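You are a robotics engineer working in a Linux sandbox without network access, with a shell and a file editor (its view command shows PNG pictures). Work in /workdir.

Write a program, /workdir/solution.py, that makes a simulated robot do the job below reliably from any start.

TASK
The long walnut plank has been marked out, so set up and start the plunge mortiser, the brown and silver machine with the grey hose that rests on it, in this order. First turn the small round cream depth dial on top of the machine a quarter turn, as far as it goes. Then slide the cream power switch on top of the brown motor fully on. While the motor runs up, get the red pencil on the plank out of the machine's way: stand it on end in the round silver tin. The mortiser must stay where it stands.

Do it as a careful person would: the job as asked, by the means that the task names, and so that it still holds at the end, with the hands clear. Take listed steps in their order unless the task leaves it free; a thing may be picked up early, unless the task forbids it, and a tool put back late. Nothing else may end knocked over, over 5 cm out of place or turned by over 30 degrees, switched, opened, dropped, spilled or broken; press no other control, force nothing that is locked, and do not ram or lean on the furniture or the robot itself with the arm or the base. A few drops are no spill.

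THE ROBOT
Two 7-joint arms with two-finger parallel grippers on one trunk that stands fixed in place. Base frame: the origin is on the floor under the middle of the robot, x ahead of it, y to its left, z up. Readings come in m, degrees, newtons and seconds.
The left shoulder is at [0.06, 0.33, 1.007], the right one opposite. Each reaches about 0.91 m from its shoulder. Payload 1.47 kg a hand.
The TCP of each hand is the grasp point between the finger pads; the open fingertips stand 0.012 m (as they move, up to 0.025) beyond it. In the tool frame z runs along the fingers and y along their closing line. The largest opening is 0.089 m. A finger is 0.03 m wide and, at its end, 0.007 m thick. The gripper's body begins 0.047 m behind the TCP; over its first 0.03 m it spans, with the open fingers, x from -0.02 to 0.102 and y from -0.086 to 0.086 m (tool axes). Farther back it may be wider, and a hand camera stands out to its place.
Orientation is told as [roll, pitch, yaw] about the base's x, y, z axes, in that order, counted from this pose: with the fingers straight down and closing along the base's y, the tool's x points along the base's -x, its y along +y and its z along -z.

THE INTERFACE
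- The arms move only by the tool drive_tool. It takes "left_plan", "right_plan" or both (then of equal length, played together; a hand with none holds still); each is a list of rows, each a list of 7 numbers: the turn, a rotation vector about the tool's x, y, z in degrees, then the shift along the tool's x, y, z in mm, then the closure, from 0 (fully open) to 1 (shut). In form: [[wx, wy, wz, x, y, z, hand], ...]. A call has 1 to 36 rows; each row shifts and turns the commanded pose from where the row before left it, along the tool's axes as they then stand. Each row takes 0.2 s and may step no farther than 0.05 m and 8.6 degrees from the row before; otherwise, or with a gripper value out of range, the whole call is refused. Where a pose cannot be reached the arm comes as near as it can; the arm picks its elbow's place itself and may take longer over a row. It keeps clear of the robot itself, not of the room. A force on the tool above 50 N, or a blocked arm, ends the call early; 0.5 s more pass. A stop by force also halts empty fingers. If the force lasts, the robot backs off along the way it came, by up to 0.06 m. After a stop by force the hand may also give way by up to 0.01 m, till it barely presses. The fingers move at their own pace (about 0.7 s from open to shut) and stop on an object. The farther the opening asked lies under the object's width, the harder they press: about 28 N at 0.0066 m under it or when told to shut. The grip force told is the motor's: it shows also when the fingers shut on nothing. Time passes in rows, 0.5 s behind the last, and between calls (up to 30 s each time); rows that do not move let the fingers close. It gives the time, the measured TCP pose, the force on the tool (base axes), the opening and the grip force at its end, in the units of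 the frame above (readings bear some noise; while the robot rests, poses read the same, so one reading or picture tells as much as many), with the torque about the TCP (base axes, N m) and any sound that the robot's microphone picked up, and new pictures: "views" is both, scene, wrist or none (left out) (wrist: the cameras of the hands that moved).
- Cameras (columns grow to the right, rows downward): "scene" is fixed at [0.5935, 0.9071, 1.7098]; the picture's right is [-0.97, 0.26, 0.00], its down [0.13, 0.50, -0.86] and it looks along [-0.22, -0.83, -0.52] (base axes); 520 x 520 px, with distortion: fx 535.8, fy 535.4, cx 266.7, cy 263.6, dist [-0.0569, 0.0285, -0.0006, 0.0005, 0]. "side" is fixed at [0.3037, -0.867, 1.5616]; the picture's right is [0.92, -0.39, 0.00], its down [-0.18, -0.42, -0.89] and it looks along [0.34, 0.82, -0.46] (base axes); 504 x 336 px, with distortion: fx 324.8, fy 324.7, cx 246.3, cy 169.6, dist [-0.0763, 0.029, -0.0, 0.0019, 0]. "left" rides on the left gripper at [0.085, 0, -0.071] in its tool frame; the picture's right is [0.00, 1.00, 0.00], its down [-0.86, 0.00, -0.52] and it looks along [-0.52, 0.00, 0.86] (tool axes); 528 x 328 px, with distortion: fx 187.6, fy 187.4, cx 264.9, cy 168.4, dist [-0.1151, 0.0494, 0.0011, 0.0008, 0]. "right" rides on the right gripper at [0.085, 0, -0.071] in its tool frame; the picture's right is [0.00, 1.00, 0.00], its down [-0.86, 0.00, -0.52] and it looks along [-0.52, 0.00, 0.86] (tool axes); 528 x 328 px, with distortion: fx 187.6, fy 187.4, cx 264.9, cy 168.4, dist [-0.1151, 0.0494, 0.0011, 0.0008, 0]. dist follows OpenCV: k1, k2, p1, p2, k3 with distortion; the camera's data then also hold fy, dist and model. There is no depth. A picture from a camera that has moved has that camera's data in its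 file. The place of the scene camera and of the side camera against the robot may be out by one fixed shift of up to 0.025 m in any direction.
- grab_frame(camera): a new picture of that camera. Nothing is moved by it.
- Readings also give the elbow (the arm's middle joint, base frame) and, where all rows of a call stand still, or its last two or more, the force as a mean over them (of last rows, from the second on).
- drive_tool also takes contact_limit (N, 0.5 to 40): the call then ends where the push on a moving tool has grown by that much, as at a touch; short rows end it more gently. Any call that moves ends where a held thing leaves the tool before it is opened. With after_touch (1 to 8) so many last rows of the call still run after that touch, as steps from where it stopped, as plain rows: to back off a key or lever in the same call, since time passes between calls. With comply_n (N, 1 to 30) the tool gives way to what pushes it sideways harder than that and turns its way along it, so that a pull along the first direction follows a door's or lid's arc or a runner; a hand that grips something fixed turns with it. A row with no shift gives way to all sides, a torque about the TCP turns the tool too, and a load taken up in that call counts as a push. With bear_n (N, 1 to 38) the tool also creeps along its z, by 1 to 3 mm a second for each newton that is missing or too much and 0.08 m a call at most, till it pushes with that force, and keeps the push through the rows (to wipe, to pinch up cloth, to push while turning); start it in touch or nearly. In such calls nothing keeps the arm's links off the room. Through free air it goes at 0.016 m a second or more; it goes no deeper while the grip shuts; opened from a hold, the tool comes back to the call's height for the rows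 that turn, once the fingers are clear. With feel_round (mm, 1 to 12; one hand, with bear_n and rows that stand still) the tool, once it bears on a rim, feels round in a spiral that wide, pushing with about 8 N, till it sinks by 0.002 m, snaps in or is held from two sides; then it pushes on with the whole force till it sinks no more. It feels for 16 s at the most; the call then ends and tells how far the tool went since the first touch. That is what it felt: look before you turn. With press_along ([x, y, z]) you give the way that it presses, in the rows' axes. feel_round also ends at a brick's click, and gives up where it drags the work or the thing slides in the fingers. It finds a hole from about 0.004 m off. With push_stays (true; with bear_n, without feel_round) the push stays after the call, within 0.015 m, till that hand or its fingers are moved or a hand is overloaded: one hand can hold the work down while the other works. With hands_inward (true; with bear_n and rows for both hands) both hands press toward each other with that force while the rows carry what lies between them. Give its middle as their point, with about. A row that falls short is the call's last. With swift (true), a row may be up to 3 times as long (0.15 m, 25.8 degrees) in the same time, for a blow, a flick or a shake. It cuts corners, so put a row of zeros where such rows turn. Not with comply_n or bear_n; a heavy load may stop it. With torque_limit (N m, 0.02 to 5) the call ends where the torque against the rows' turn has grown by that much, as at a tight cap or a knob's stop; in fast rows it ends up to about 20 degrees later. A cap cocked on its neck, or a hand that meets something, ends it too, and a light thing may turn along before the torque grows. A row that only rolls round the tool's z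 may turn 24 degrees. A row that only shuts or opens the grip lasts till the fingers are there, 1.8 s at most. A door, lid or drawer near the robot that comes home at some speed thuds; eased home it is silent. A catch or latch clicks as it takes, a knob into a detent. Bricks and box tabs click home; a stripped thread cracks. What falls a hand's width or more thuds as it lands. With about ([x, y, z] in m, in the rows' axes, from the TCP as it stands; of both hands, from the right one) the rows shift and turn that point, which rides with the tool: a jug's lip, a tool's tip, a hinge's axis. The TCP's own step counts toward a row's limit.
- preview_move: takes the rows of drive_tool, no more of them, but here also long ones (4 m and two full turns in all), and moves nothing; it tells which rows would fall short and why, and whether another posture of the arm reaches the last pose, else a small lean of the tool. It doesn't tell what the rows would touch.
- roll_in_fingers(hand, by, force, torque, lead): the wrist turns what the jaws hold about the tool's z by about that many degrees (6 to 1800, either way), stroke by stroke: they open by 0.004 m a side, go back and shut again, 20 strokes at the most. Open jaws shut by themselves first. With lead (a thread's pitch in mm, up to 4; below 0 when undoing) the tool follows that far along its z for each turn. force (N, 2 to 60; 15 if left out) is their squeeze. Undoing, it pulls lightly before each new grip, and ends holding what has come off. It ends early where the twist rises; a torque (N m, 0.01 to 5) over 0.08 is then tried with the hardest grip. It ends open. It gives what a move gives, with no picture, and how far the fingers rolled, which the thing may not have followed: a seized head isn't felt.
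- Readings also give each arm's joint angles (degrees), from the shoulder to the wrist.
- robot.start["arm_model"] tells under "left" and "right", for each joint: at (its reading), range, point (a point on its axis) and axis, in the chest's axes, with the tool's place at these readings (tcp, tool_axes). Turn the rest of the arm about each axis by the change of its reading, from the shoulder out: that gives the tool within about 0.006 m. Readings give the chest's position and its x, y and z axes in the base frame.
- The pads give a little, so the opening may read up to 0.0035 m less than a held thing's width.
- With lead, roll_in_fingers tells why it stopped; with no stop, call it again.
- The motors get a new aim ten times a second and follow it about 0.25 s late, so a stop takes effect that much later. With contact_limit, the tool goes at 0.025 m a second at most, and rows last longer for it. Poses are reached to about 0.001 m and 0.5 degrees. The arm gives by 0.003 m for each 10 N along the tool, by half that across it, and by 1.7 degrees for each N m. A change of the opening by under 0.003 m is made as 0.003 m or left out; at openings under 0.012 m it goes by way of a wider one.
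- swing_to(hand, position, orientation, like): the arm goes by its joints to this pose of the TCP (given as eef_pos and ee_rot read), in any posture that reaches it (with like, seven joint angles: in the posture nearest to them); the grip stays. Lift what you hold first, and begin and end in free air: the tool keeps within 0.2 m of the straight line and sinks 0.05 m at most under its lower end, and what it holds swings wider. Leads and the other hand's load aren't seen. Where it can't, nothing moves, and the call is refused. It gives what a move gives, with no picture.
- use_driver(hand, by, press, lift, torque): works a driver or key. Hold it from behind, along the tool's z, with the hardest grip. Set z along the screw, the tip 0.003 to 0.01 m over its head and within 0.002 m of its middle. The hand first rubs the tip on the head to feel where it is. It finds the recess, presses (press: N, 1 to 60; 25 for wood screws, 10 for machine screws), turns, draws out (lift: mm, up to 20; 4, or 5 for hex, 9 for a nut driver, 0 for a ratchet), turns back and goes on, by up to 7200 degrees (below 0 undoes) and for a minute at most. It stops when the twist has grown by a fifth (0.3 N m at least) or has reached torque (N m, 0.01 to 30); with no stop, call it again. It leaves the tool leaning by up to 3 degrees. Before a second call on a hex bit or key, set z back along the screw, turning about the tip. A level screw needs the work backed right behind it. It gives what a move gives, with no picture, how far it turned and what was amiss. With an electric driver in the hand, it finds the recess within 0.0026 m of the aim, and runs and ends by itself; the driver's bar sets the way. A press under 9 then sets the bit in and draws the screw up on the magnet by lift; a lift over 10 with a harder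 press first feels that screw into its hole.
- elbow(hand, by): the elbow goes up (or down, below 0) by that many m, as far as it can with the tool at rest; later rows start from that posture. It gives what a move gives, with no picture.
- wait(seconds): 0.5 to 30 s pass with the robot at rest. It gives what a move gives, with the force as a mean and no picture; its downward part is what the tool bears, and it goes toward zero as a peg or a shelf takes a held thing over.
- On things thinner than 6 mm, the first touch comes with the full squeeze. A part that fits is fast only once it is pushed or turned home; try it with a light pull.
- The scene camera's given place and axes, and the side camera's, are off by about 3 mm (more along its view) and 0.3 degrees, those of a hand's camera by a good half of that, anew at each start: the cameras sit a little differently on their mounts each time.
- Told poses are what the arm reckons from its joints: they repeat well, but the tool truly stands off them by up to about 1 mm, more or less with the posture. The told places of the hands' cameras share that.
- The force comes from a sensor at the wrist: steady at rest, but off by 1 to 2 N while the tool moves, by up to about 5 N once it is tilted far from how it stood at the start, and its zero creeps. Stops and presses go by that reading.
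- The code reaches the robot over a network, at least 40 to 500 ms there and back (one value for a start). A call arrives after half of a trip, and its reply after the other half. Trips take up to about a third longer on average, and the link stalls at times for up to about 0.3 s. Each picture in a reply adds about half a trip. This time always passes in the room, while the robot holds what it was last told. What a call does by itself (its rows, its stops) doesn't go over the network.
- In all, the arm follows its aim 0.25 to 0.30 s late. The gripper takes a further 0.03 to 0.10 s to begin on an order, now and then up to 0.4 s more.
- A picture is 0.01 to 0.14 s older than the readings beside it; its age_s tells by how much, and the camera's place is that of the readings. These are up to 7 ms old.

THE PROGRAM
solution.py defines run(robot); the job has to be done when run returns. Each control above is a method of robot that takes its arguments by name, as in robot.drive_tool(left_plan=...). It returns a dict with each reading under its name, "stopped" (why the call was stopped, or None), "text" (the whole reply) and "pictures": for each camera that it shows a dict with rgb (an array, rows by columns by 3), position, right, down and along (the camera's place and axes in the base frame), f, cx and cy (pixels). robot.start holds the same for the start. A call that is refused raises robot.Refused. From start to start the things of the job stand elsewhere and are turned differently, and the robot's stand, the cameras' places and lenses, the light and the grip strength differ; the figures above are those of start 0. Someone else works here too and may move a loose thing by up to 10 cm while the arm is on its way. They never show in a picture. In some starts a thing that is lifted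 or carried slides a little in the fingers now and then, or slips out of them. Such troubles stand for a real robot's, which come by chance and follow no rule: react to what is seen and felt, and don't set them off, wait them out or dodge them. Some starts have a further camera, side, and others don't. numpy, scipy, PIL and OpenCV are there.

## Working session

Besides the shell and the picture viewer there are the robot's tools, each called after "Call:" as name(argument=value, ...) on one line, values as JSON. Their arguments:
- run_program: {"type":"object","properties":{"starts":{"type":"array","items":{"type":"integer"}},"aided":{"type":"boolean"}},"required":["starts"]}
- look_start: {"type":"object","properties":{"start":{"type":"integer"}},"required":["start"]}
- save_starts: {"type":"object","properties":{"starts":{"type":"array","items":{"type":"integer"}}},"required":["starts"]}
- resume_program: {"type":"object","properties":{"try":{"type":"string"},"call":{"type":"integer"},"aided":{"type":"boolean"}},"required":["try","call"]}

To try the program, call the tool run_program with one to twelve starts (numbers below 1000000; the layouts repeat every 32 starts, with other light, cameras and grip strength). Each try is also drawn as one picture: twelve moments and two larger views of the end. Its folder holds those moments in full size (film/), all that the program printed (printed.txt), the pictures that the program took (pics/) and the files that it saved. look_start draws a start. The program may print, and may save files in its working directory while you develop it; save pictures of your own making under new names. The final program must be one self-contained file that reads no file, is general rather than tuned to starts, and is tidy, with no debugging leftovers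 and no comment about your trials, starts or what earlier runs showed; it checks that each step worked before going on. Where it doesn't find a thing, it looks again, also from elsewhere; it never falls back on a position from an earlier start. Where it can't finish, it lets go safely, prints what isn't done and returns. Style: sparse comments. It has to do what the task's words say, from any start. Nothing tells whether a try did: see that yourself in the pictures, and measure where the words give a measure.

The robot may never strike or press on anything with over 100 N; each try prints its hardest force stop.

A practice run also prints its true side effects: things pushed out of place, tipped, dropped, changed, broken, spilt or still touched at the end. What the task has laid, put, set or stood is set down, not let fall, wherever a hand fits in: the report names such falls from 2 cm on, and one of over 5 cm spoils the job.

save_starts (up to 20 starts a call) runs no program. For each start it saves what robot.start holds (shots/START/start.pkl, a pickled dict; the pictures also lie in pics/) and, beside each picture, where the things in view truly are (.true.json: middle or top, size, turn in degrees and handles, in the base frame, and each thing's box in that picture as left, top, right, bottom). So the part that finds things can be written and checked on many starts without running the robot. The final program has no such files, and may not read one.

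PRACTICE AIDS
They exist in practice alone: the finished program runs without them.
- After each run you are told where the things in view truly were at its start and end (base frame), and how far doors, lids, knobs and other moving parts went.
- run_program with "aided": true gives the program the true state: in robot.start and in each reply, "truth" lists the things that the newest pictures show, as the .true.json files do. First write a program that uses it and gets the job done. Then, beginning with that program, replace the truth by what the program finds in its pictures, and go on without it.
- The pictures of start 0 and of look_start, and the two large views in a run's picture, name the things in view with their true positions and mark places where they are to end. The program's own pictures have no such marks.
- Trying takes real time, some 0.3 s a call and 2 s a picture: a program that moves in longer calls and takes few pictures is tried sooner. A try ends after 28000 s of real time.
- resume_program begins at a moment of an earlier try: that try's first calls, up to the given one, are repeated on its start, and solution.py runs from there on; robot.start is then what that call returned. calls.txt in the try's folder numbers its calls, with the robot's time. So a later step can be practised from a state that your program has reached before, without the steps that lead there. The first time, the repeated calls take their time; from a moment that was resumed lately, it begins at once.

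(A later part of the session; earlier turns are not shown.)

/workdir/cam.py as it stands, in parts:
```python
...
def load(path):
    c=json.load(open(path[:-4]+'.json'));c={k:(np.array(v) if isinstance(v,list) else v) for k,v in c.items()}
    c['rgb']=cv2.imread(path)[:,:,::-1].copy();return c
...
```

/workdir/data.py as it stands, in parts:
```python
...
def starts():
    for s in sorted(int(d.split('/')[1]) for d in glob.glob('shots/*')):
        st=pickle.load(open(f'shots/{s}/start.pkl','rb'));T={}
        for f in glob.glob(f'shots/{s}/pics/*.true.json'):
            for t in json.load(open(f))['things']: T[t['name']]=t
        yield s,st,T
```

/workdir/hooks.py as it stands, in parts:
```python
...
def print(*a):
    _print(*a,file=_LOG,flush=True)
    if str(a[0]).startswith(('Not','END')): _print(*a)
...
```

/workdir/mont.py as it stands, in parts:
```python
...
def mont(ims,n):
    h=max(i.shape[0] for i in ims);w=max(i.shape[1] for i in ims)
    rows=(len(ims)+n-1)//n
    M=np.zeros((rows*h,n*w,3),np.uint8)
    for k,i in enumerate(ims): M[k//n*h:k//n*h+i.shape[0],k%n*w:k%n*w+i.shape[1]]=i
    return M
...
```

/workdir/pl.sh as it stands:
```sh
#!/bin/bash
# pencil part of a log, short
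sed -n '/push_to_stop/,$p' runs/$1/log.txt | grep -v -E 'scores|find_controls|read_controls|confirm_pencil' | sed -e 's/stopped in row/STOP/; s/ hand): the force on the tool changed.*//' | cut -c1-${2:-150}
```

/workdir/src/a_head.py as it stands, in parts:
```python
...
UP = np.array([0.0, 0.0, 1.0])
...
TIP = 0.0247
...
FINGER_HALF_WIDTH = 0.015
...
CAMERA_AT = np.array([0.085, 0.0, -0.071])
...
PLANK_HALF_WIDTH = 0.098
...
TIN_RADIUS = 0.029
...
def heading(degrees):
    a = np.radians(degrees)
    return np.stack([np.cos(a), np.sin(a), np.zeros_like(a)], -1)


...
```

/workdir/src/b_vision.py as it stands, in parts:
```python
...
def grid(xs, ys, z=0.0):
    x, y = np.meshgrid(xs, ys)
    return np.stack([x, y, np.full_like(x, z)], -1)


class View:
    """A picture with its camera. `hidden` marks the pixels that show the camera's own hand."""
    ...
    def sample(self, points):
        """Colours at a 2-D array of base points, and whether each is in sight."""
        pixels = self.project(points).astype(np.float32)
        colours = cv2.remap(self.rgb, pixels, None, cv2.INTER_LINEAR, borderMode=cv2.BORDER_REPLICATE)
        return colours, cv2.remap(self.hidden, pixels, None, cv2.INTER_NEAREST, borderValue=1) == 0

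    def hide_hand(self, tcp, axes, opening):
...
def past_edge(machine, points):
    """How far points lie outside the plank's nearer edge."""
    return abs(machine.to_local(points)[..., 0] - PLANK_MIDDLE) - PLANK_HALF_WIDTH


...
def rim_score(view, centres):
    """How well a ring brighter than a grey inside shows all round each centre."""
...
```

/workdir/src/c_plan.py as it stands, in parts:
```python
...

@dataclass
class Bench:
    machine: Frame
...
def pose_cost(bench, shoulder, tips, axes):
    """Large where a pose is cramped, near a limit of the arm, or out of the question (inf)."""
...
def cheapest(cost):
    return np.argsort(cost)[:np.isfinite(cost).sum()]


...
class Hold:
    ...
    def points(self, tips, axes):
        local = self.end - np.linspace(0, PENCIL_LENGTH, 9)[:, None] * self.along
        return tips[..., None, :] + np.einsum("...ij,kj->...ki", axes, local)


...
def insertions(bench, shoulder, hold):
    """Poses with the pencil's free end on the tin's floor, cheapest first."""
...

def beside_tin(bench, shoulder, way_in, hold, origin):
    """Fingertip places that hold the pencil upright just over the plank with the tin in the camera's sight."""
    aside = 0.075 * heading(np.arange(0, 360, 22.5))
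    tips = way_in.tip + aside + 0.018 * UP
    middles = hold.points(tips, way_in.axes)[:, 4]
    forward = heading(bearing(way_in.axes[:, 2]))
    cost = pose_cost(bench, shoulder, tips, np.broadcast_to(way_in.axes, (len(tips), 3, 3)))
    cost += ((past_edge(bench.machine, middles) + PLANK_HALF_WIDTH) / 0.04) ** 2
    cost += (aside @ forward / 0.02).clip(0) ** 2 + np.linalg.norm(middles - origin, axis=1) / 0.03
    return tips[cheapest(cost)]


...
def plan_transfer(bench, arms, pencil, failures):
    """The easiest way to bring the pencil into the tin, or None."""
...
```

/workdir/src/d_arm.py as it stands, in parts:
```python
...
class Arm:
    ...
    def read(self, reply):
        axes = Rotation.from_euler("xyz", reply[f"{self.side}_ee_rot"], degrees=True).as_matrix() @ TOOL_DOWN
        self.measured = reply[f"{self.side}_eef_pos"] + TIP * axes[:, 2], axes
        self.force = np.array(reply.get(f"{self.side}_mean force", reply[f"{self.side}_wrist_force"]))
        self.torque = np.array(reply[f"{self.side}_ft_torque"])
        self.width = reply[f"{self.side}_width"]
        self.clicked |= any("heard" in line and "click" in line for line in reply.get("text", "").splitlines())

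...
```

```bash
cd /workdir; grep -v -E 'scores' runs/017_start49/log.txt | sed -n '1,/push_to_stop/p' | cut -c1-190; cat mont.py data.py t11.py
```

```text
   TRUTH depth stop dial [[0.753, 0.004, 1.067], 0.0]
   TRUTH mortiser power switch [[0.721, 0.036, 1.065], 0.0]
   TRUTH pencil [[0.649, -0.219, 0.953], 177.0, 0]
   TRUTH brush pot [[0.34, -0.499, 0.953], -164.0]
0 find_mortiser -> (F<[0.756, -0.006, 1.075] 313>)
  #1 4 swing l 0 p[0.4017, 0.4216, 1.3109] q[-15, -20, 0, 82, 0, 103, 0] F[0.1, 0.4, -0.3] Tz0.0 w0.0887  
  #2 8 swing r 0 p[0.4015, -0.4215, 1.3103] q[-14, -20, -1, 82, 0, 103, 0] F[0.4, -0.2, -0.3] Tz0.0 w0.0887  
  #3 15 drive l 30 p[0.7284, 0.0223, 1.222] q[11, 35, 21, 44, 0, 65, -24] F[0.76, -0.31, -0.09] Tz-0.01 w0.0887  
15 find_mortiser -> (F<[0.756, 0.002, 1.075] 315>)
  #5 18 drive l 9 p[0.7306, 0.0483, 1.154] q[3, 41, 28, 44, 6, 72, -51] F[0.29, 0.05, -0.38] Tz-0.01 w0.0887  
18 find_controls -> C<[0.7321, 0.0182, 1.2606] [0.754, 0.0015, 1.075] 135.6 [0.7204, 0.0349, 1.075]>
  #7 24 drive l 24 p[0.71, 0.0011, 1.1408] q[37, 40, -5, 42, -22, 74, 56] F[0.13, -0.11, -0.06] Tz0.03 w0.0887  
24 find_controls -> C<[0.7363, 0.0171, 1.247] [0.755, 0.0039, 1.075] 134.6 [0.7215, 0.037, 1.075]>
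  #9 28 drive l 14 p[0.7127, 0.028, 1.1413] q[18, 28, 10, 63, -6, 58, 3] F[-0.15, -0.36, -0.49] Tz0.04 w0.0887  
28 find_controls -> C<[0.7459, 0.0126, 1.2458] [0.7548, 0.0028, 1.075] 134.9 [0.7222, 0.0356, 1.075]>
28 fit_mortiser -> (F<[0.7532, 0.0033, 1.075] -44.96>,[-0.0015, 0.0001, -0.0009],0.04787)
  #11 31 drive l 8 p[0.7416, 0.0094, 1.1371] q[20, 41, 13, 43, -10, 66, -16] F[0.09, 0.0, -0.04] Tz0.02 w0.0887  
  #12 33 drive l 2 p[0.7419, 0.0091, 1.1372] q[20, 41, 12, 43, -10, 66, -16] F[0.06, -0.12, -0.19] Tz0.04 w0.0  
  #13 35 drive l 5 p[0.7426, 0.0092, 1.1151] q[20, 42, 12, 44, -10, 66, -17] F[0.09, -0.14, -0.32] Tz0.03 w0.0  
  #14 37 drive l 23 p[0.7427, 0.0091, 1.1062] q[19, 41, 12, 47, -10, 64, -16] F[-0.5, 0.6, 0.7] Tz0.0 w0.0 stopped in row 8 (left hand): the force on the tool changed by as much 
  #15 39 drive l 4 p[0.7427, 0.0086, 1.125] q[20, 42, 12, 44, -10, 66, -16] F[-0.2, 0.1, -0.2] Tz0.03 w0.0  
39 feel_height -> 1.078
39 fit_mortiser -> (F<[0.753, 0.0035, 1.0778] -44.96>,[-0.0017, 0.0001, -0.0007],0.04706)
  #16 40 drive l 5 p[0.7415, 0.0089, 1.1405] q[20, 40, 12, 44, -10, 65, -16] F[0.14, -0.17, -0.26] Tz0.02 w0.0  
  #17 42 drive l 2 p[0.7415, 0.0089, 1.1405] q[20, 40, 12, 44, -10, 65, -16] F[0.11, -0.15, -0.13] Tz0.03 w0.0139  
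  #18 44 drive l 6 p[0.7426, 0.0085, 1.111] q[20, 42, 12, 44, -10, 66, -16] F[0.04, -0.13, -0.14] Tz0.0 w0.0139  
  #19 47 drive l 12 p[0.742, 0.0084, 1.0953] q[19, 40, 12, 50, -10, 62, -16] F[-0.8, 0.2, 0.6] Tz0.02 w0.0139 stopped in row 11 (left hand): the force on the tool changed by as muc 
  #20 48 drive l 3 p[0.7425, 0.0085, 1.0965] q[19, 41, 12, 48, -10, 64, -16] F[0.09, -0.25, -0.14] Tz0.03 w0.0139  
48 lower_fork -> True
  #21 52 drive l 14 p[0.7427, 0.0084, 1.0964] q[23, 41, 5, 48, -5, 64, 27] F[-0.24, 0.28, 0.28] Tz0.05 w0.0139  
   TRUTH depth stop dial [[0.753, 0.004, 1.067], 33.2]
  #22 55 drive l 11 p[0.7425, 0.009, 1.097] q[25, 40, 0, 48, 0, 63, 61] F[-0.31, 0.77, -0.42] Tz0.03 w0.0139  
   TRUTH depth stop dial [[0.753, 0.004, 1.067], 68.1]
  #23 57 drive l 4 p[0.7429, 0.0085, 1.097] q[26, 41, -1, 48, 0, 63, 65] F[-1.28, 0.19, -0.08] Tz0.02 w0.0139  
   TRUTH depth stop dial [[0.753, 0.004, 1.067], 76.0]
  #24 58 drive l 3 p[0.7429, 0.0091, 1.0973] q[26, 41, -1, 48, 1, 63, 68] F[-0.46, 0.43, -0.14] Tz0.03 w0.0139  
   TRUTH depth stop dial [[0.753, 0.004, 1.067], 76.9]
  #25 59 drive l 3 p[0.7428, 0.0092, 1.0972] q[26, 41, -2, 48, 1, 63, 70] F[-0.59, 1.3, -0.19] Tz-0.02 w0.0139  
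   TRUTH depth stop dial [[0.753, 0.004, 1.067], 77.4]
  #26 61 drive l 4 p[0.7426, 0.0085, 1.0966] q[25, 41, 0, 48, 0, 63, 63] F[0.21, -0.29, -0.28] Tz0.04 w0.0139  
   TRUTH depth stop dial [[0.753, 0.004, 1.067], 77.7]
61 twist_to_stop -> True
  #27 63 drive l 4 p[0.7428, 0.0085, 1.1161] q[26, 42, 0, 44, 0, 66, 63] F[0.5, -0.2, 0.1] Tz0.03 w0.0139  
  #28 68 drive l 21 p[0.717, 0.0398, 1.1433] q[10, 31, 17, 58, 3, 63, -23] F[0.0, -0.32, -0.14] Tz0.03 w0.0139  
  #29 70 drive l 2 p[0.717, 0.0398, 1.1432] q[10, 31, 17, 58, 3, 63, -23] F[0.01, -0.16, -0.19] Tz0.04 w0.0883  
70 find_controls -> C<[0.7422, 0.0154, 1.2475] [0.7533, 0.0039, 1.0778] -147.6 [0.7212, 0.0359, 1.0778]>
70 read_controls -> (77.41,0.0004912)
  #31 74 drive l 19 p[0.742, 0.0093, 1.1447] q[25, 40, 0, 44, 0, 65, 58] F[0.05, -0.2, -0.06] Tz0.05 w0.0883  
  #32 76 drive l 2 p[0.742, 0.0093, 1.1447] q[25, 40, 0, 44, 0, 65, 58] F[-0.12, -0.18, -0.22] Tz0.05 w0.0152  
  #33 78 drive l 7 p[0.7421, 0.0091, 1.1123] q[25, 41, 0, 45, 0, 65, 58] F[0.0, -0.43, -0.01] Tz0.06 w0.0152  
  #34 82 drive l 12 p[0.7428, 0.0087, 1.0958] q[25, 40, 0, 50, 0, 61, 58] F[-0.2, 0.0, 1.1] Tz0.02 w0.0152 stopped in row 11 (left hand): the force on the tool changed by as muc 
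  #35 83 drive l 3 p[0.7427, 0.0089, 1.0967] q[25, 40, 0, 49, 0, 63, 57] F[0.04, -0.53, 0.0] Tz0.05 w0.0152  
83 lower_fork -> True
  #36 84 drive l 3 p[0.7426, 0.0089, 1.0969] q[25, 41, 0, 47, 0, 64, 60] F[0.1, 0.04, 0.46] Tz0.02 w0.0152  
  #37 86 drive l 4 p[0.7425, 0.0085, 1.0969] q[26, 41, -1, 47, 1, 64, 65] F[0.03, -0.25, 0.21] Tz0.05 w0.0152  
  #38 88 drive l 3 p[0.7424, 0.0086, 1.097] q[26, 41, -2, 48, 1, 63, 68] F[0.33, -0.39, 0.38] Tz0.04 w0.0152  
  #39 89 drive l 3 p[0.7425, 0.0087, 1.0964] q[26, 41, -2, 48, 2, 64, 69] F[0.19, -0.39, 0.32] Tz0.04 w0.0152  
  #40 90 drive l 3 p[0.7425, 0.009, 1.0966] q[26, 40, -2, 48, 2, 63, 71] F[0.1, -0.26, 0.04] Tz0.04 w0.0152  
  #41 92 drive l 3 p[0.7423, 0.0091, 1.0965] q[26, 40, -2, 49, 2, 63, 74] F[-0.19, 0.04, -0.37] Tz0.04 w0.0155  
   TRUTH depth stop dial [[0.753, 0.004, 1.067], 78.1]
  #42 93 drive l 3 p[0.7421, 0.0087, 1.097] q[26, 41, -2, 48, 2, 64, 75] F[-0.43, -0.05, 0.35] Tz0.03 w0.0155  
   TRUTH depth stop dial [[0.753, 0.004, 1.067], 78.5]
  #43 95 drive l 3 p[0.7426, 0.0086, 1.0968] q[26, 41, -3, 48, 2, 63, 77] F[0.06, -0.31, -0.12] Tz0.04 w0.0152  
   TRUTH depth stop dial [[0.753, 0.004, 1.067], 83.5]
  #44 96 drive l 3 p[0.7428, 0.0087, 1.0966] q[27, 41, -3, 47, 3, 64, 79] F[0.02, -0.13, 0.05] Tz0.03 w0.0152  ['heard: click']
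   TRUTH depth stop dial [[0.753, 0.004, 1.067], 90.0]
  #45 97 drive l 3 p[0.7425, 0.0084, 1.0971] q[27, 41, -4, 48, 3, 63, 81] F[0.15, -0.24, 0.29] Tz0.03 w0.0152  
  #46 99 drive l 4 p[0.7423, 0.0081, 1.097] q[26, 41, -2, 48, 2, 63, 73] F[0.22, -0.39, 0.13] Tz0.03 w0.0152  
99 twist_to_stop -> True
  #47 101 drive l 4 p[0.7421, 0.0083, 1.1167] q[26, 42, -2, 42, 2, 67, 73] F[0.0, -0.5, -0.3] Tz0.05 w0.0152  
  #48 106 drive l 23 p[0.7172, 0.0403, 1.1431] q[10, 31, 17, 58, 4, 63, -24] F[0.06, -0.39, 0.24] Tz0.04 w0.0152  
  #49 108 drive l 2 p[0.7172, 0.0398, 1.1426] q[10, 31, 17, 58, 3, 63, -23] F[0.35, -0.35, 0.16] Tz0.04 w0.0887  
108 find_controls -> C<[0.7421, 0.0152, 1.2466] [0.753, 0.0042, 1.0778] 45.08 [0.7212, 0.0359, 1.0778]>
108 read_controls -> (90.04,0.0008898)
  #51 114 drive l 22 p[0.7139, 0.038, 1.1426] q[24, 37, -1, 45, 2, 74, 68] F[0.25, -0.49, 0.1] Tz0.05 w0.0887  
  #52 115 drive l 2 p[0.7139, 0.038, 1.1426] q[24, 37, -1, 45, 2, 74, 68] F[0.23, -0.63, 0.13] Tz0.05 w0.0155  
  #53 118 drive l 7 p[0.7146, 0.0373, 1.1079] q[25, 35, -1, 53, 1, 69, 68] F[-0.02, -0.07, 0.05] Tz0.03 w0.0155  
  #54 120 drive l 9 p[0.7149, 0.0372, 1.0957] q[25, 34, -1, 56, 1, 67, 68] F[0.0, -0.3, 1.5] Tz0.03 w0.0152 stopped in row 9 (left hand): the force on the tool changed by as much 
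  #55 122 drive l 3 p[0.7144, 0.0367, 1.096] q[25, 34, -2, 56, 1, 67, 69] F[0.22, -0.36, 0.21] Tz0.03 w0.0155  
122 lower_fork -> True
  #56 126 drive l 16 p[0.7241, 0.0276, 1.0959] q[25, 39, -2, 48, 1, 70, 69] F[-0.84, 0.11, 0.18] Tz0.02 w0.0155  
   TRUTH mortiser power switch [[0.728, 0.029, 1.065], 0.0099]
  #57 127 drive l 3 p[0.7249, 0.0271, 1.0961] q[25, 40, -2, 47, 1, 70, 69] F[-0.26, 0.12, 0.16] Tz0.01 w0.0155  
   TRUTH mortiser power switch [[0.728, 0.029, 1.065], 0.0107]
  #58 128 drive l 3 p[0.7256, 0.0259, 1.0958] q[25, 40, -2, 47, 1, 71, 70] F[-0.06, -0.1, 0.28] Tz0.03 w0.0155  
   TRUTH mortiser power switch [[0.729, 0.028, 1.065], 0.0119]
  #59 130 drive l 3 p[0.7266, 0.0258, 1.0961] q[25, 41, -2, 46, 1, 71, 70] F[-0.21, -0.04, 0.45] Tz0.03 w0.0155  ['heard: click']
   TRUTH mortiser power switch [[0.73, 0.026, 1.065], 0.0139]
  #60 131 drive l 3 p[0.7274, 0.0249, 1.0959] q[26, 41, -2, 45, 1, 71, 70] F[-0.05, 0.05, 0.74] Tz0.03 w0.0155  
   TRUTH mortiser power switch [[0.73, 0.026, 1.065], 0.014]
  #61 133 drive l 4 p[0.7239, 0.0274, 1.0963] q[25, 39, -2, 48, 1, 70, 69] F[-0.2, -0.6, 0.3] Tz0.07 w0.0155  
133 push_to_stop -> True
import sys,cv2,numpy as np
def mont(ims,n):
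    h=max(i.shape[0] for i in ims);w=max(i.shape[1] for i in ims)
    rows=(len(ims)+n-1)//n
    M=np.zeros((rows*h,n*w,3),np.uint8)
    for k,i in enumerate(ims): M[k//n*h:k//n*h+i.shape[0],k%n*w:k%n*w+i.shape[1]]=i
    return M
if __name__=='__main__':
    cv2.imwrite(sys.argv[1],mont([cv2.imread(f) for f in sys.argv[3:]],int(sys.argv[2])))
import glob,json,pickle,numpy as np
def starts():
    for s in sorted(int(d.split('/')[1]) for d in glob.glob('shots/*')):
        st=pickle.load(open(f'shots/{s}/start.pkl','rb'));T={}
        for f in glob.glob(f'shots/{s}/pics/*.true.json'):
            for t in json.load(open(f))['things']: T[t['name']]=t
        yield s,st,T
exec(open('src/a_head.py').read()+open('src/b_vision.py').read()+open('src/c_plan.py').read())
from cam import load
from data import starts
import glob,sys
TT={s:T for s,st,T in starts()}
def view(f,w=.0888):
    c=load(f);v=View(c)
    y=c['right'];z=-0.517*c['down']+.856*c['along'];x=np.cross(y,z);A=np.array([x,y,z]).T
    v.hide_hand(c['position']-A@CAMERA_AT,A,w);return v
for d in sorted(glob.glob('runs/015_*')):
    s=int(d.split('start')[1]);T=TT[s]
    for f in sorted(glob.glob(d+'/pics/*_right.png')+glob.glob(d+'/pics/*_left.png')):
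        n=int(f.split('/')[-1][:3]);z=load(f)['position'][2]
        if z>1.12 or n<10: continue
        pc=np.array(T['pencil']['centre']);py=T['pencil']['yaw']
        if s==10 and n>80: pc=np.array([.365,-.548,.953])
        v=view(f,.032);sc,p=fit_pencil(v,pc,py)
        print(s,n,round(z,2),np.round(sc,2),np.round(1000*Frame(pc,py).to_local(p.middle)[:2],1).tolist(),round(float(wrap(bearing(p.along)-py,180)),1),round(p.in_sight,2),'shifted',[(round(fit_pencil(v,pc+o*heading(py+90),py)[0],2)) for o in (-.03,-.015,.015,.03)])
```

```bash
cd /workdir; ls runs/017_start54/pics runs/017_start62/pics runs/017_start36/pics runs/017_start49/pics | grep right.png | tr '\n' ' '; python mont.py v/m.png 3 runs/017_start44/pics/0{87,89,91}_right.png
```

```text
000_right.png 067_right.png 070_right.png 074_right.png 077_right.png 086_right.png 095_right.png 097_right.png 000_right.png 089_right.png 091_right.png 096_right.png 099_right.png 110_right.png 118_right.png 121_right.png 000_right.png 005_right.png 008_right.png 011_right.png 013_right.png 046_right.png 066_right.png 069_right.png 071_right.png 075_right.png 079_right.png 084_right.png 086_right.png 091_right.png 094_right.png 103_right.png 105_right.png 107_right.png 116_right.png 118_right.png 000_right.png 067_right.png 070_right.png 075_right.png 078_right.png 087_right.png 089_right.png 091_right.png 100_right.png 102_right.png 
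```

View /workdir/v/m.png

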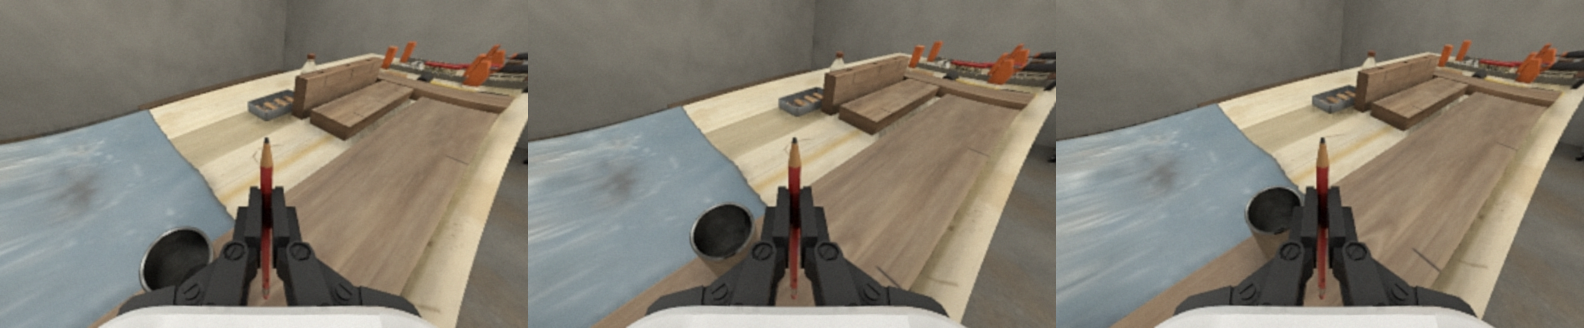

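```bash
cd /workdir; cat cam.py; cat > t13.py <<'EOF'
exec(open('src/a_head.py').read()+open('src/b_vision.py').read()+open('src/c_plan.py').read())
from cam import load
from data import starts
from mont import mont
import glob,sys
TT={s:T for s,st,T in starts()}
def view(f,w=.0888):
    c=load(f);v=View(c)
    y=c['right'];z=-0.517*c['down']+.856*c['along'];x=np.cross(y,z);A=np.array([x,y,z]).T
    v.hide_hand(c['position']-A@CAMERA_AT,A,w);return v
ims=[]
for s,ns in ((44,(87,89,91)),(54,(103,105,107)),(62,(87,89,91)),(36,(86,)),(49,(110,))):
    T=TT[s%32];tin=np.array(T['brush pot']['centre']);tin[2]=1.039
    for n in ns:
        v=view(f'runs/017_start{s}/pics/{n:03d}_right.png',.0072)
        c=tin+grid(np.arange(-.008,.0081,.001),np.arange(-.008,.0081,.001)).reshape(-1,3)
        sc=rim_score(v,c);ring=tin+TIN_RADIUS*heading(np.arange(0,360,10.))
        print(s,n,sc.max().round(2),((c[sc.argmax()]-tin)*1000).round(1),v.sample(ring[None])[1].mean())
        im=v.rgb.copy();im[v.hidden>0]=im[v.hidden>0]*.6+(0,100,0);ims.append(im[...,::-1].astype(np.uint8))
cv2.imwrite('v/m.png',mont(ims,3))
EOF
python t13.py
```

```text
import numpy as np,cv2,json
def load(path):
    c=json.load(open(path[:-4]+'.json'));c={k:(np.array(v) if isinstance(v,list) else v) for k,v in c.items()}
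    c['rgb']=cv2.imread(path)[:,:,::-1].copy();return c
def project(c,P):
    d=np.asarray(P,float)-c['position'];z=d@c['along'];x=d@c['right']/z;y=d@c['down']/z
    k1,k2,p1,p2,k3=c['dist'];r=x*x+y*y;g=1+r*(k1+r*(k2+r*k3))
    return np.stack([c['f']*(x*g+2*p1*x*y+p2*(r+2*x*x))+c['cx'],c['fy']*(y*g+p1*(r+2*y*y)+2*p2*x*y)+c['cy']],-1)
def ray(c,uv):
    K=np.array([[c['f'],0,c['cx']],[0,c['fy'],c['cy']],[0,0,1]])
    n=cv2.undistortPointsIter(np.array(uv,float).reshape(-1,1,2),K,c['dist'],None,None,(3,50,1e-9)).reshape(-1,2)
    d=n[:,:1]*c['right']+n[:,1:]*c['down']+c['along'];return (d/np.linalg.norm(d,axis=1,keepdims=True)).squeeze()
def tri(obs):
    A=np.zeros((3,3));b=np.zeros(3)
    for c,uv in obs:
        d=ray(c,uv);M=np.eye(3)-np.outer(d,d);A+=M;b+=M@c['position']
    return np.linalg.solve(A,b)
def ortho(c,cen,half,res,z,yaw=0):
    n=np.arange(-half[0],half[0]+1e-9,res);m=np.arange(-half[1],half[1]+1e-9,res)
    U,V=np.meshgrid(n,-m);a=np.radians(yaw)
    P=np.stack([cen[0]+U*np.cos(a)-V*np.sin(a),cen[1]+U*np.sin(a)+V*np.cos(a),0*U+z],-1)
    uv=project(c,P).astype(np.float32);return cv2.remap(c['rgb'],uv[...,0],uv[...,1],cv2.INTER_CUBIC)Traceback (most recent call last):
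  File "/workdir/t13.py", line 13, in <module>
    T=TT[s%32];tin=np.array(T['brush pot']['centre']);tin[2]=1.039
                            ~~~~~~~~~~~~~~^^^^^^^^^^
KeyError: 'centre'
```

View /workdir/v/m.png

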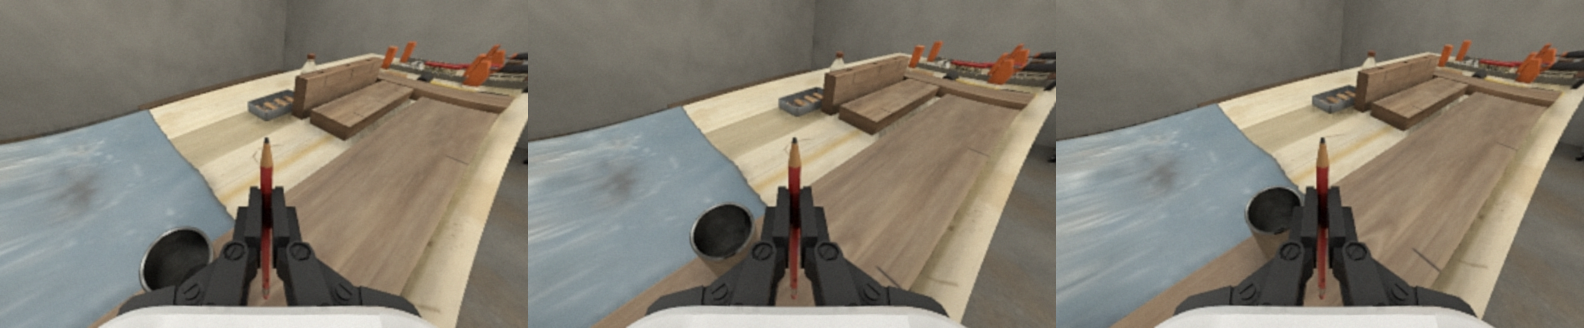

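```bash
cd /workdir; python -c "
from data import starts
for s,st,T in starts():
    print(T['brush pot']);break"; sed -i "s/T\['brush pot'\]\['centre'\]/T['brush pot']['top']/" t13.py; python t13.py
```

```text
{'name': 'brush pot', 'top': [0.721, -0.418, 0.953], 'size': [0.04, 0.04], 'yaw': -67.0}
44 87 0.32 [3. 1. 0.] 0.4722222222222222
44 89 0.51 [3. 0. 0.] 0.6111111111111112
44 91 0.46 [2. 0. 0.] 0.5833333333333334
54 103 0.36 [2. 3. 0.] 0.5
54 105 0.48 [2. 1. 0.] 0.6111111111111112
54 107 0.35 [2. 2. 0.] 0.5
62 87 0.11 [0. 2. 0.] 0.25
62 89 0.05 [-1.  5.  0.] 0.19444444444444445
62 91 0.61 [0. 3. 0.] 0.75
36 86 0.89 [3. 0. 0.] 0.9166666666666666
49 110 0.64 [ 1. -1.  0.] 0.7222222222222222
```

View /workdir/v/m.png

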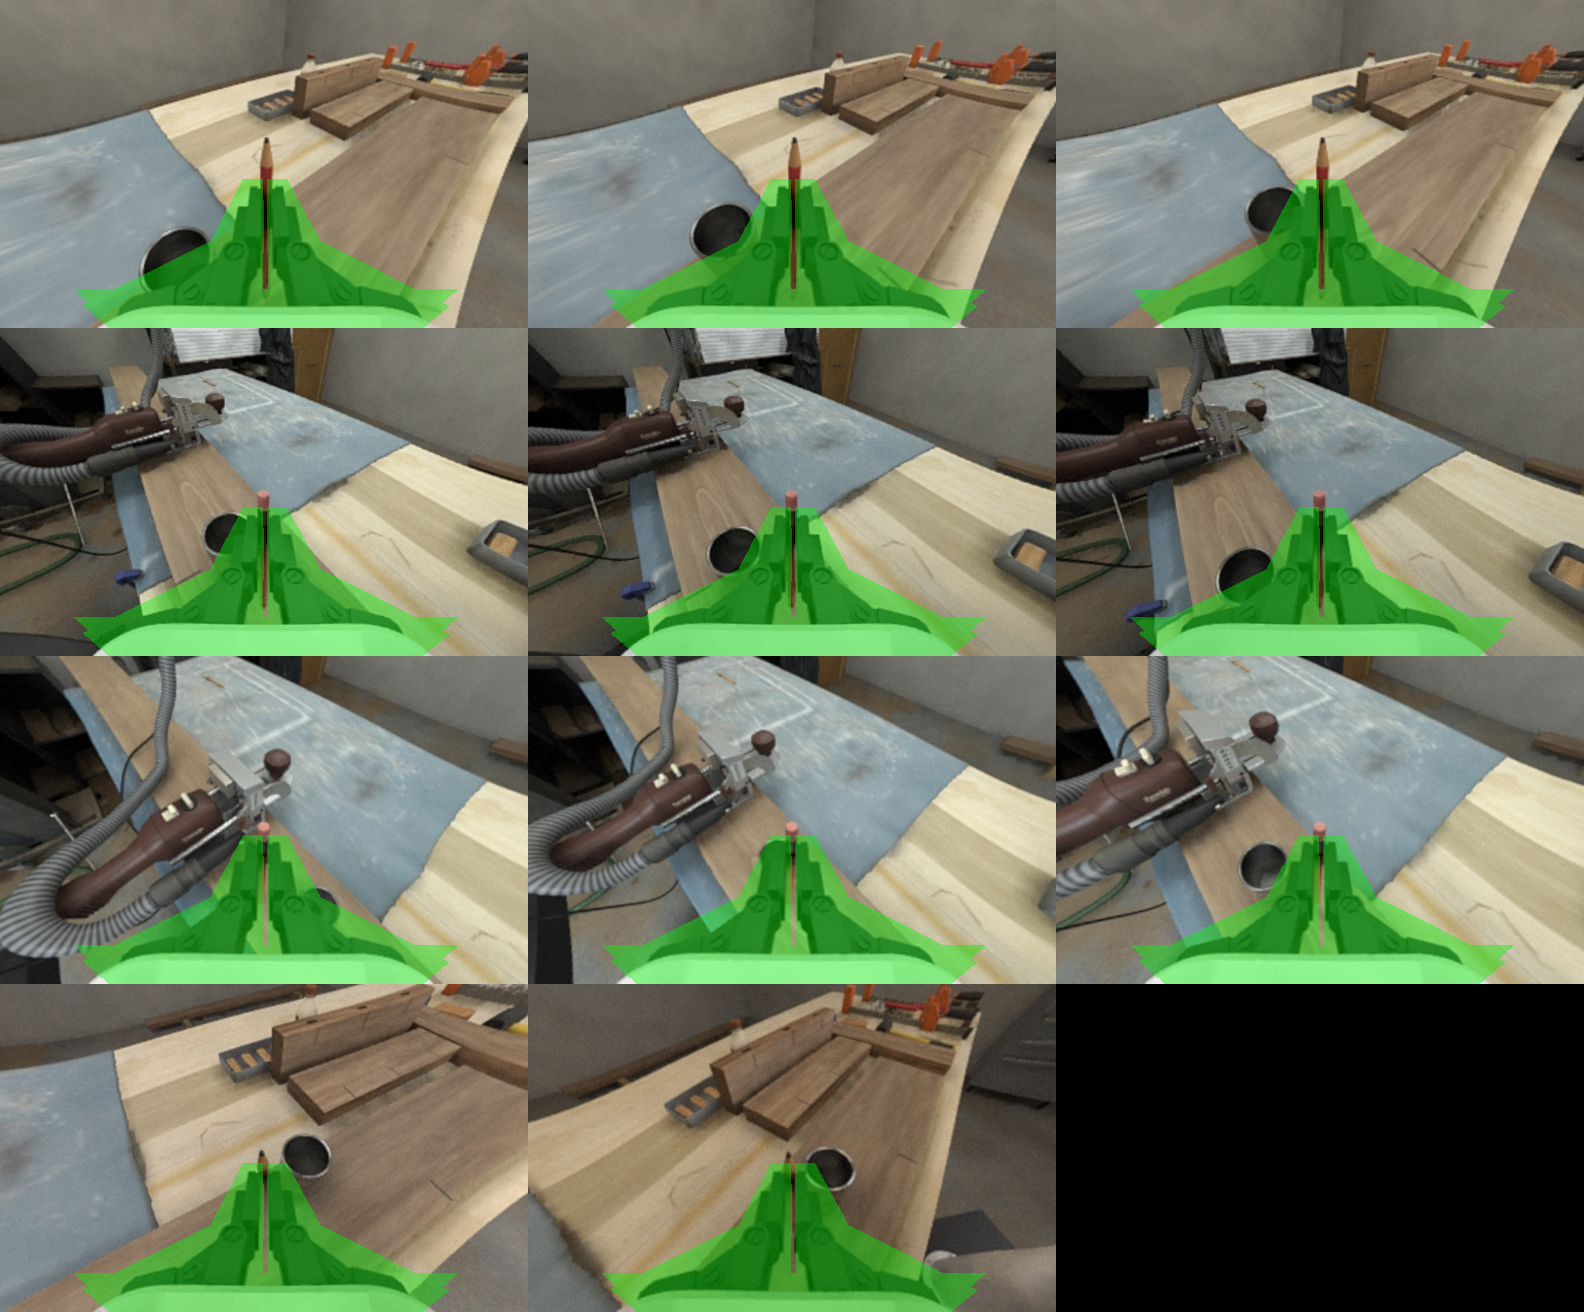

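```bash
cd /workdir; ./pl.sh 017_start61 200 | grep -A14 -E 'pick -> True' | head -60; cat runs/017_start61/printed.txt | head; grep -i -E 'slip|slid|left the' runs/*/calls.txt | head
```

```text
149 pick -> True
  #68 152 drive r 24 p[0.4004, -0.6089, 1.0896] q[1, -12, -29, 109, -21, 81, 38] F[0.5, -0.2, 0.2] Tz-0.02 w0.0 STOP 11 (right hand): the held thing left the tool; the comm 
   TRUTH pencil [[0.375, -0.598, 0.953], 128.0, 0]
   INHAND centre [-44. -10. 107.] model [-44.   0.  28.]
152 insert -> None
  #69 154 drive r 2 p[0.4004, -0.6085, 1.089] q[1, -12, -29, 109, -21, 81, 38] F[0.03, -0.53, -0.14] Tz-0.01 w0.0199  
  #70 156 drive r 4 p[0.3999, -0.6086, 1.1097] q[1, -11, -29, 105, -20, 84, 37] F[0.0, -0.42, -0.12] Tz-0.02 w0.0199  
  #71 160 drive r 18 p[0.4839, -0.398, 1.2455] q[10, -22, -5, 103, -26, 79, 50] F[0.28, -0.51, -0.39] Tz0.04 w0.0199  
  #72 162 drive r 2 p[0.484, -0.398, 1.2454] q[10, -22, -5, 102, -26, 79, 50] F[0.23, -0.53, -0.32] Tz0.05 w0.0889  
  #74 166 drive r 16 p[0.3001, -0.5821, 1.2453] q[6, -50, -23, 116, -33, 83, 27] F[0.1, -0.6, -0.24] Tz0.04 w0.0889  
166 standing_score -> 0.002828
  #76 170 drive r 12 p[0.3209, -0.4196, 1.2452] q[5, -50, -2, 120, -24, 89, 44] F[0.14, -0.37, -0.31] Tz0.04 w0.0889  
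170 standing_score -> 0.002832
  #78 174 drive r 12 p[0.4771, -0.4901, 1.2447] q[6, -23, -13, 104, -24, 74, 39] F[0.63, -0.62, -0.38] Tz0.05 w0.0889  
174 standing_score -> 0.002832
--
238 pick -> True
  #110 243 drive r 23 p[0.3714, -0.5579, 1.1184] q[9, -41, -10, 149, -78, 77, 106] F[0.06, -0.5, -0.43] Tz0.03 w0.0 STOP 22 (right hand): the held thing left the tool; the comm 
   TRUTH pencil [[0.4, -0.645, 0.953], 116.0, 171]
   INHAND centre [-122.  -12.  120.] model [-50.   0.  13.]
243 insert -> None
  #111 245 drive r 2 p[0.3714, -0.5579, 1.1183] q[9, -41, -10, 149, -78, 77, 105] F[0.02, -0.47, -0.64] Tz0.05 w0.0199  
  #112 246 drive r 4 p[0.3715, -0.5578, 1.1383] q[9, -41, -9, 147, -77, 78, 103] F[0.18, -0.63, -0.7] Tz0.0 w0.0199  
  #113 251 drive r 16 p[0.4846, -0.3976, 1.2461] q[28, -23, -17, 102, -32, 83, 55] F[0.41, -0.29, -0.61] Tz0.03 w0.0199  
  #114 252 drive r 2 p[0.4845, -0.3976, 1.2461] q[28, -23, -17, 102, -32, 83, 55] F[0.25, -0.46, -0.59] Tz0.04 w0.0889  
  #116 257 drive r 17 p[0.3003, -0.5819, 1.2457] q[19, -55, -26, 115, -42, 90, 34] F[0.01, -0.51, -0.61] Tz0.03 w0.0889  
257 standing_score -> 0.002671
  #118 261 drive r 12 p[0.3214, -0.4199, 1.245] q[19, -51, -7, 118, -32, 94, 52] F[0.34, -0.4, -0.6] Tz0.05 w0.0889  
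261 standing_score -> 0.002671
  #120 265 drive r 12 p[0.4773, -0.4902, 1.2451] q[22, -25, -24, 103, -31, 77, 44] F[0.6, -0.64, -0.59] Tz0.04 w0.0889  
265 standing_score -> 0.003316
--
306 pick -> True
  #142 313 drive r 29 p[0.3834, -0.5972, 1.1151] q[36, -100, -67, 133, -30, 56, -47] F[0.19, -1.31, -0.38] Tz0.23 w0.0074  
   TRUTH pencil [[0.395, -0.59, 1.056], -152.0, 96]
   INHAND centre [-54.  -0.   3.] model [-52.   0.   2.]
   INHAND centre [-54.  -0.   3.] model [-52.   0.   2.]
313 find_tin -> None
  #144 315 drive r 5 p[0.3666, -0.5735, 1.1148] q[30, -99, -67, 139, -26, 54, -49] F[0.19, -1.04, -0.28] Tz0.22 w0.0074  
   TRUTH pencil [[0.378, -0.567, 1.056], -152.0, 96]
   INHAND centre [-54.   0.   2.] model [-52.   0.   2.]
   INHAND centre [-54.   0.   2.] model [-52.   0.   2.]
315 find_tin -> None
  #146 318 drive r 5 p[0.3613, -0.5447, 1.1148] q[26, -100, -66, 144, -26, 52, -47] F[0.08, -1.03, -0.29] Tz0.2 w0.0074  
   TRUTH pencil [[0.373, -0.538, 1.056], -152.0, 96]
   INHAND centre [-54.   0.   3.] model [-52.   0.   2.]
   INHAND centre [-54.   0.   3.] model [-52.   0.   2.]
END t 352.2 calls 158
```

```bash
cd /workdir; cat tmc.py; cat tp.py | head -40
```

```text
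import sys,time,collections
src=open('src/a_head.py').read()+open('src/b_vision.py').read()+open('src/c_plan.py').read()
for a,b in zip(sys.argv[1::2],sys.argv[2::2]):
    assert a in src,a
    src=src.replace(a,b)
exec(src)
from data import starts
from types import SimpleNamespace as N
from multiprocessing import Pool
arms=[N(side='left',shoulder=np.array([.06,.33,1.007])),N(side='right',shoulder=np.array([.06,-.33,1.007]))]
jobs=[]
rng=np.random.default_rng(0)
for s,st,T in starts():
    if s>31: break
    m=Frame(np.r_[T['depth stop dial']['centre'][:2],1.076],bearing(T['mortiser power switch']['axis']))
    b=Bench(m,np.r_[T['brush pot']['top'][:2],1.039]);c=np.array(T['pencil']['centre']);al=heading(T['pencil']['yaw'])
    jobs.append((s,0,b,Pencil(c,al)));n=0
    while n<8:
        q=c+rng.uniform(.04,.1)*heading(rng.uniform(0,360));pts=q+np.linspace(-.086,.086,9)[:,None]*al
        if b.distance(pts).min()>.012 and abs(m.to_local(q)[0]-.045)<.075: n+=1;jobs.append((s,n,b,Pencil(q,al)))
def f(j):
    s,n,b,p=j;r=plan_transfer(b,arms,p,Counter())
    if r is None: return s,n,None,b.machine.to_local(p.middle)[:2].round(2),b.distance(p.middle+np.linspace(-.086,.086,9)[:,None]*p.along).min().round(3)
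    a,g=r.arm,r.grasp;i=insertions(b,a.shoulder,g.hold)[0] if r.direct else N(cost=99)
    if not r.direct: print(s,n,'detour',b.machine.to_local(p.middle)[:2].round(2),round(g.cost,1),g.kind[:],[b.machine.to_local(q)[:2].round(2) for q in resting_pose(b,arms,a.shoulder,g)[:1]])
    elif not len(beside_tin(b,a.shoulder,i,g.hold,g.tip))>2: print(s,n,'few stops')
    sw=wrap(bearing(g.axes@g.hold.along)-bearing(p.along),180)
    return s,n,(round(g.cost,1),round(i.cost,1),a.side[0],[float(k) for k in g.kind],round(float(np.degrees(np.arcsin(g.axes[2,1])))),round(float(sw))),b.machine.to_local(p.middle)[:2].round(2),0
R=Pool(2).map(f,jobs)
print('n',len(R),'none',sum(r[2] is None for r in R),'cost>10',sum(r[2] is not None and r[2][0]>10 for r in R),'side',sum(r[2] is not None and r[2][4]!=0 for r in R),'swivel',collections.Counter(abs(r[2][5]) for r in R if r[2]))
for r in R:
    if r[2] is None or (r[1]==0 and r[2][0]>4): print(*r)
import sys,time
exec(open('src/a_head.py').read()+open('src/b_vision.py').read()+open('src/c_plan.py').read())
from data import starts
from types import SimpleNamespace as N
arms=[N(side='left',shoulder=np.array([.06,.33,1.007])),N(side='right',shoulder=np.array([.06,-.33,1.007]))]
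def show(b,r):
    if r is None: return 'NONE'
    a,g=r;i=insertions(b,a.shoulder,g.hold)[0]
    w=[np.round(wrist_bend(wrist_point(a.shoulder,t,i.axes)-a.shoulder,i.axes)) for t in (i.tip,i.tip-.11*i.down)]
    return f'{g.cost:.1f} {a.side[0]} {np.array(g.kind).round(3).tolist()} side {np.degrees(np.arcsin(g.axes[2,1])):.0f} ins {i.cost:.1f} az {wrap(bearing(i.axes[:,2])-bearing(i.tip-a.shoulder)):.0f} tilt {np.degrees(np.arccos(-i.axes[2,2])):.0f} lean {np.degrees(np.arccos(-i.down[2])):.0f} bend {w}'
for s,st,T in starts():
    if s>31: break
    m=Frame(np.r_[T['depth stop dial']['centre'][:2],1.076],bearing(T['mortiser power switch']['axis']))
    b=Bench(m,np.r_[T['brush pot']['top'][:2],1.039]);p=Pencil(np.array(T['pencil']['centre']),heading(T['pencil']['yaw']))
    t0=time.time();print(s,m.to_local(p.middle)[:2].round(2),m.to_local(b.tin)[:2].round(2),show(b,plan_transfer(b,arms,p)),round(time.time()-t0,1))
```

```bash
cd /workdir; python - <<'EOF'
import re
p='src/c_plan.py';s=open(p).read()
old=s[s.index('def beside_tin'):s.index('@dataclass\nclass Plan')]
new='''def behind_fingers(points):
    """Whether the shut fingers hide points (tool axes, from the TCP) from the hand's camera."""
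    rays = points - CAMERA_AT
    _, y, z = np.moveaxis(CAMERA_AT + rays * (FINGER_HALF_WIDTH - CAMERA_AT[0]) / rays[..., :1], -1, 0)
    return abs(y) < np.interp(z, (-0.05, -0.02, TIP, TIP + 0.005), (0.08, 0.026, 0.016, 0.0))


def beside_tin(bench, shoulder, way_in, hold, origin):
    """Fingertip places that hold the pencil upright just over the plank with the tin in the camera's sight."""
    spokes = heading(np.arange(0, 360, 15.0))
    tips = way_in.tip + np.vstack([r * spokes for r in (0.075, 0.095, 0.115)]) + 0.018 * UP
    middles = hold.points(tips, way_in.axes)[:, 4]
    rim = (bench.tin + TIN_RADIUS * spokes - tips[:, None]) @ way_in.axes + (0, 0, TIP)
    cost = pose_cost(bench, shoulder, tips, np.broadcast_to(way_in.axes, (len(tips), 3, 3)))
    cost += ((past_edge(bench.machine, middles) + PLANK_HALF_WIDTH) / 0.04) ** 2
    cost += (behind_fingers(rim).mean(1) / 0.08) ** 2
    cost += (np.linalg.norm(middles - origin, axis=1) + np.linalg.norm(tips - way_in.tip, axis=1)) / 0.04
    return tips[cheapest(cost)]


'''
s=s.replace(old,new);open(p,'w').write(s)
EOF
cat > t14.py <<'EOF'
import sys
exec(open('tmc.py').read().split('def f(j)')[0])
def f(j):
    s,n,b,p=j;r=plan_transfer(b,arms,p,Counter())
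    if r is None or not r.direct: return None
    a,g=r.arm,r.grasp;i=insertions(b,a.shoulder,g.hold)[0]
    st=beside_tin(b,a.shoulder,i,g.hold,g.tip)
    if not len(st): return s,n,None
    t=st[0];rim=(b.tin+TIN_RADIUS*heading(np.arange(0,360,10.))-t)@i.axes+(0,0,TIP)
    return s,n,behind_fingers(rim).mean().round(2),float(past_edge(b.machine,g.hold.points(t,i.axes)[4]).round(3)),float(np.linalg.norm((t-i.tip)[:2]).round(3)),float(pose_cost(b,a.shoulder,t,i.axes).round(1)),round(i.cost,1)
R=[r for r in Pool(2).map(f,[j for j in jobs if j[1]<4]) if r]
print([r for r in R if r[2] is None]);R=[r for r in R if r[2] is not None]
A=np.array(R);print(np.percentile(A[:,2:],[5,25,50,75,95,100],axis=0).round(3))
for r in R:
    if r[2]>.15 or r[3]>-.03 or r[5]>6: print(*r)
EOF
python t14.py
```

```text
[]
[[ 0.    -0.097  0.075  0.     0.21 ]
 [ 0.    -0.094  0.095  0.     0.5  ]
 [ 0.    -0.087  0.095  0.     0.8  ]
 [ 0.    -0.078  0.095  0.3    1.3  ]
 [ 0.    -0.029  0.115  1.18   2.39 ]
 [ 0.    -0.024  0.115  3.9    4.2  ]]
1 0 0.0 -0.026 0.095 1.9 0.5
6 1 0.0 -0.029 0.115 1.0 0.5
9 0 0.0 -0.029 0.095 0.3 0.8
9 3 0.0 -0.029 0.095 0.3 0.8
18 0 0.0 -0.028 0.115 0.3 0.8
18 1 0.0 -0.028 0.115 0.3 0.8
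18 3 0.0 -0.028 0.115 0.3 0.8
24 3 0.0 -0.024 0.095 0.3 0.5
```

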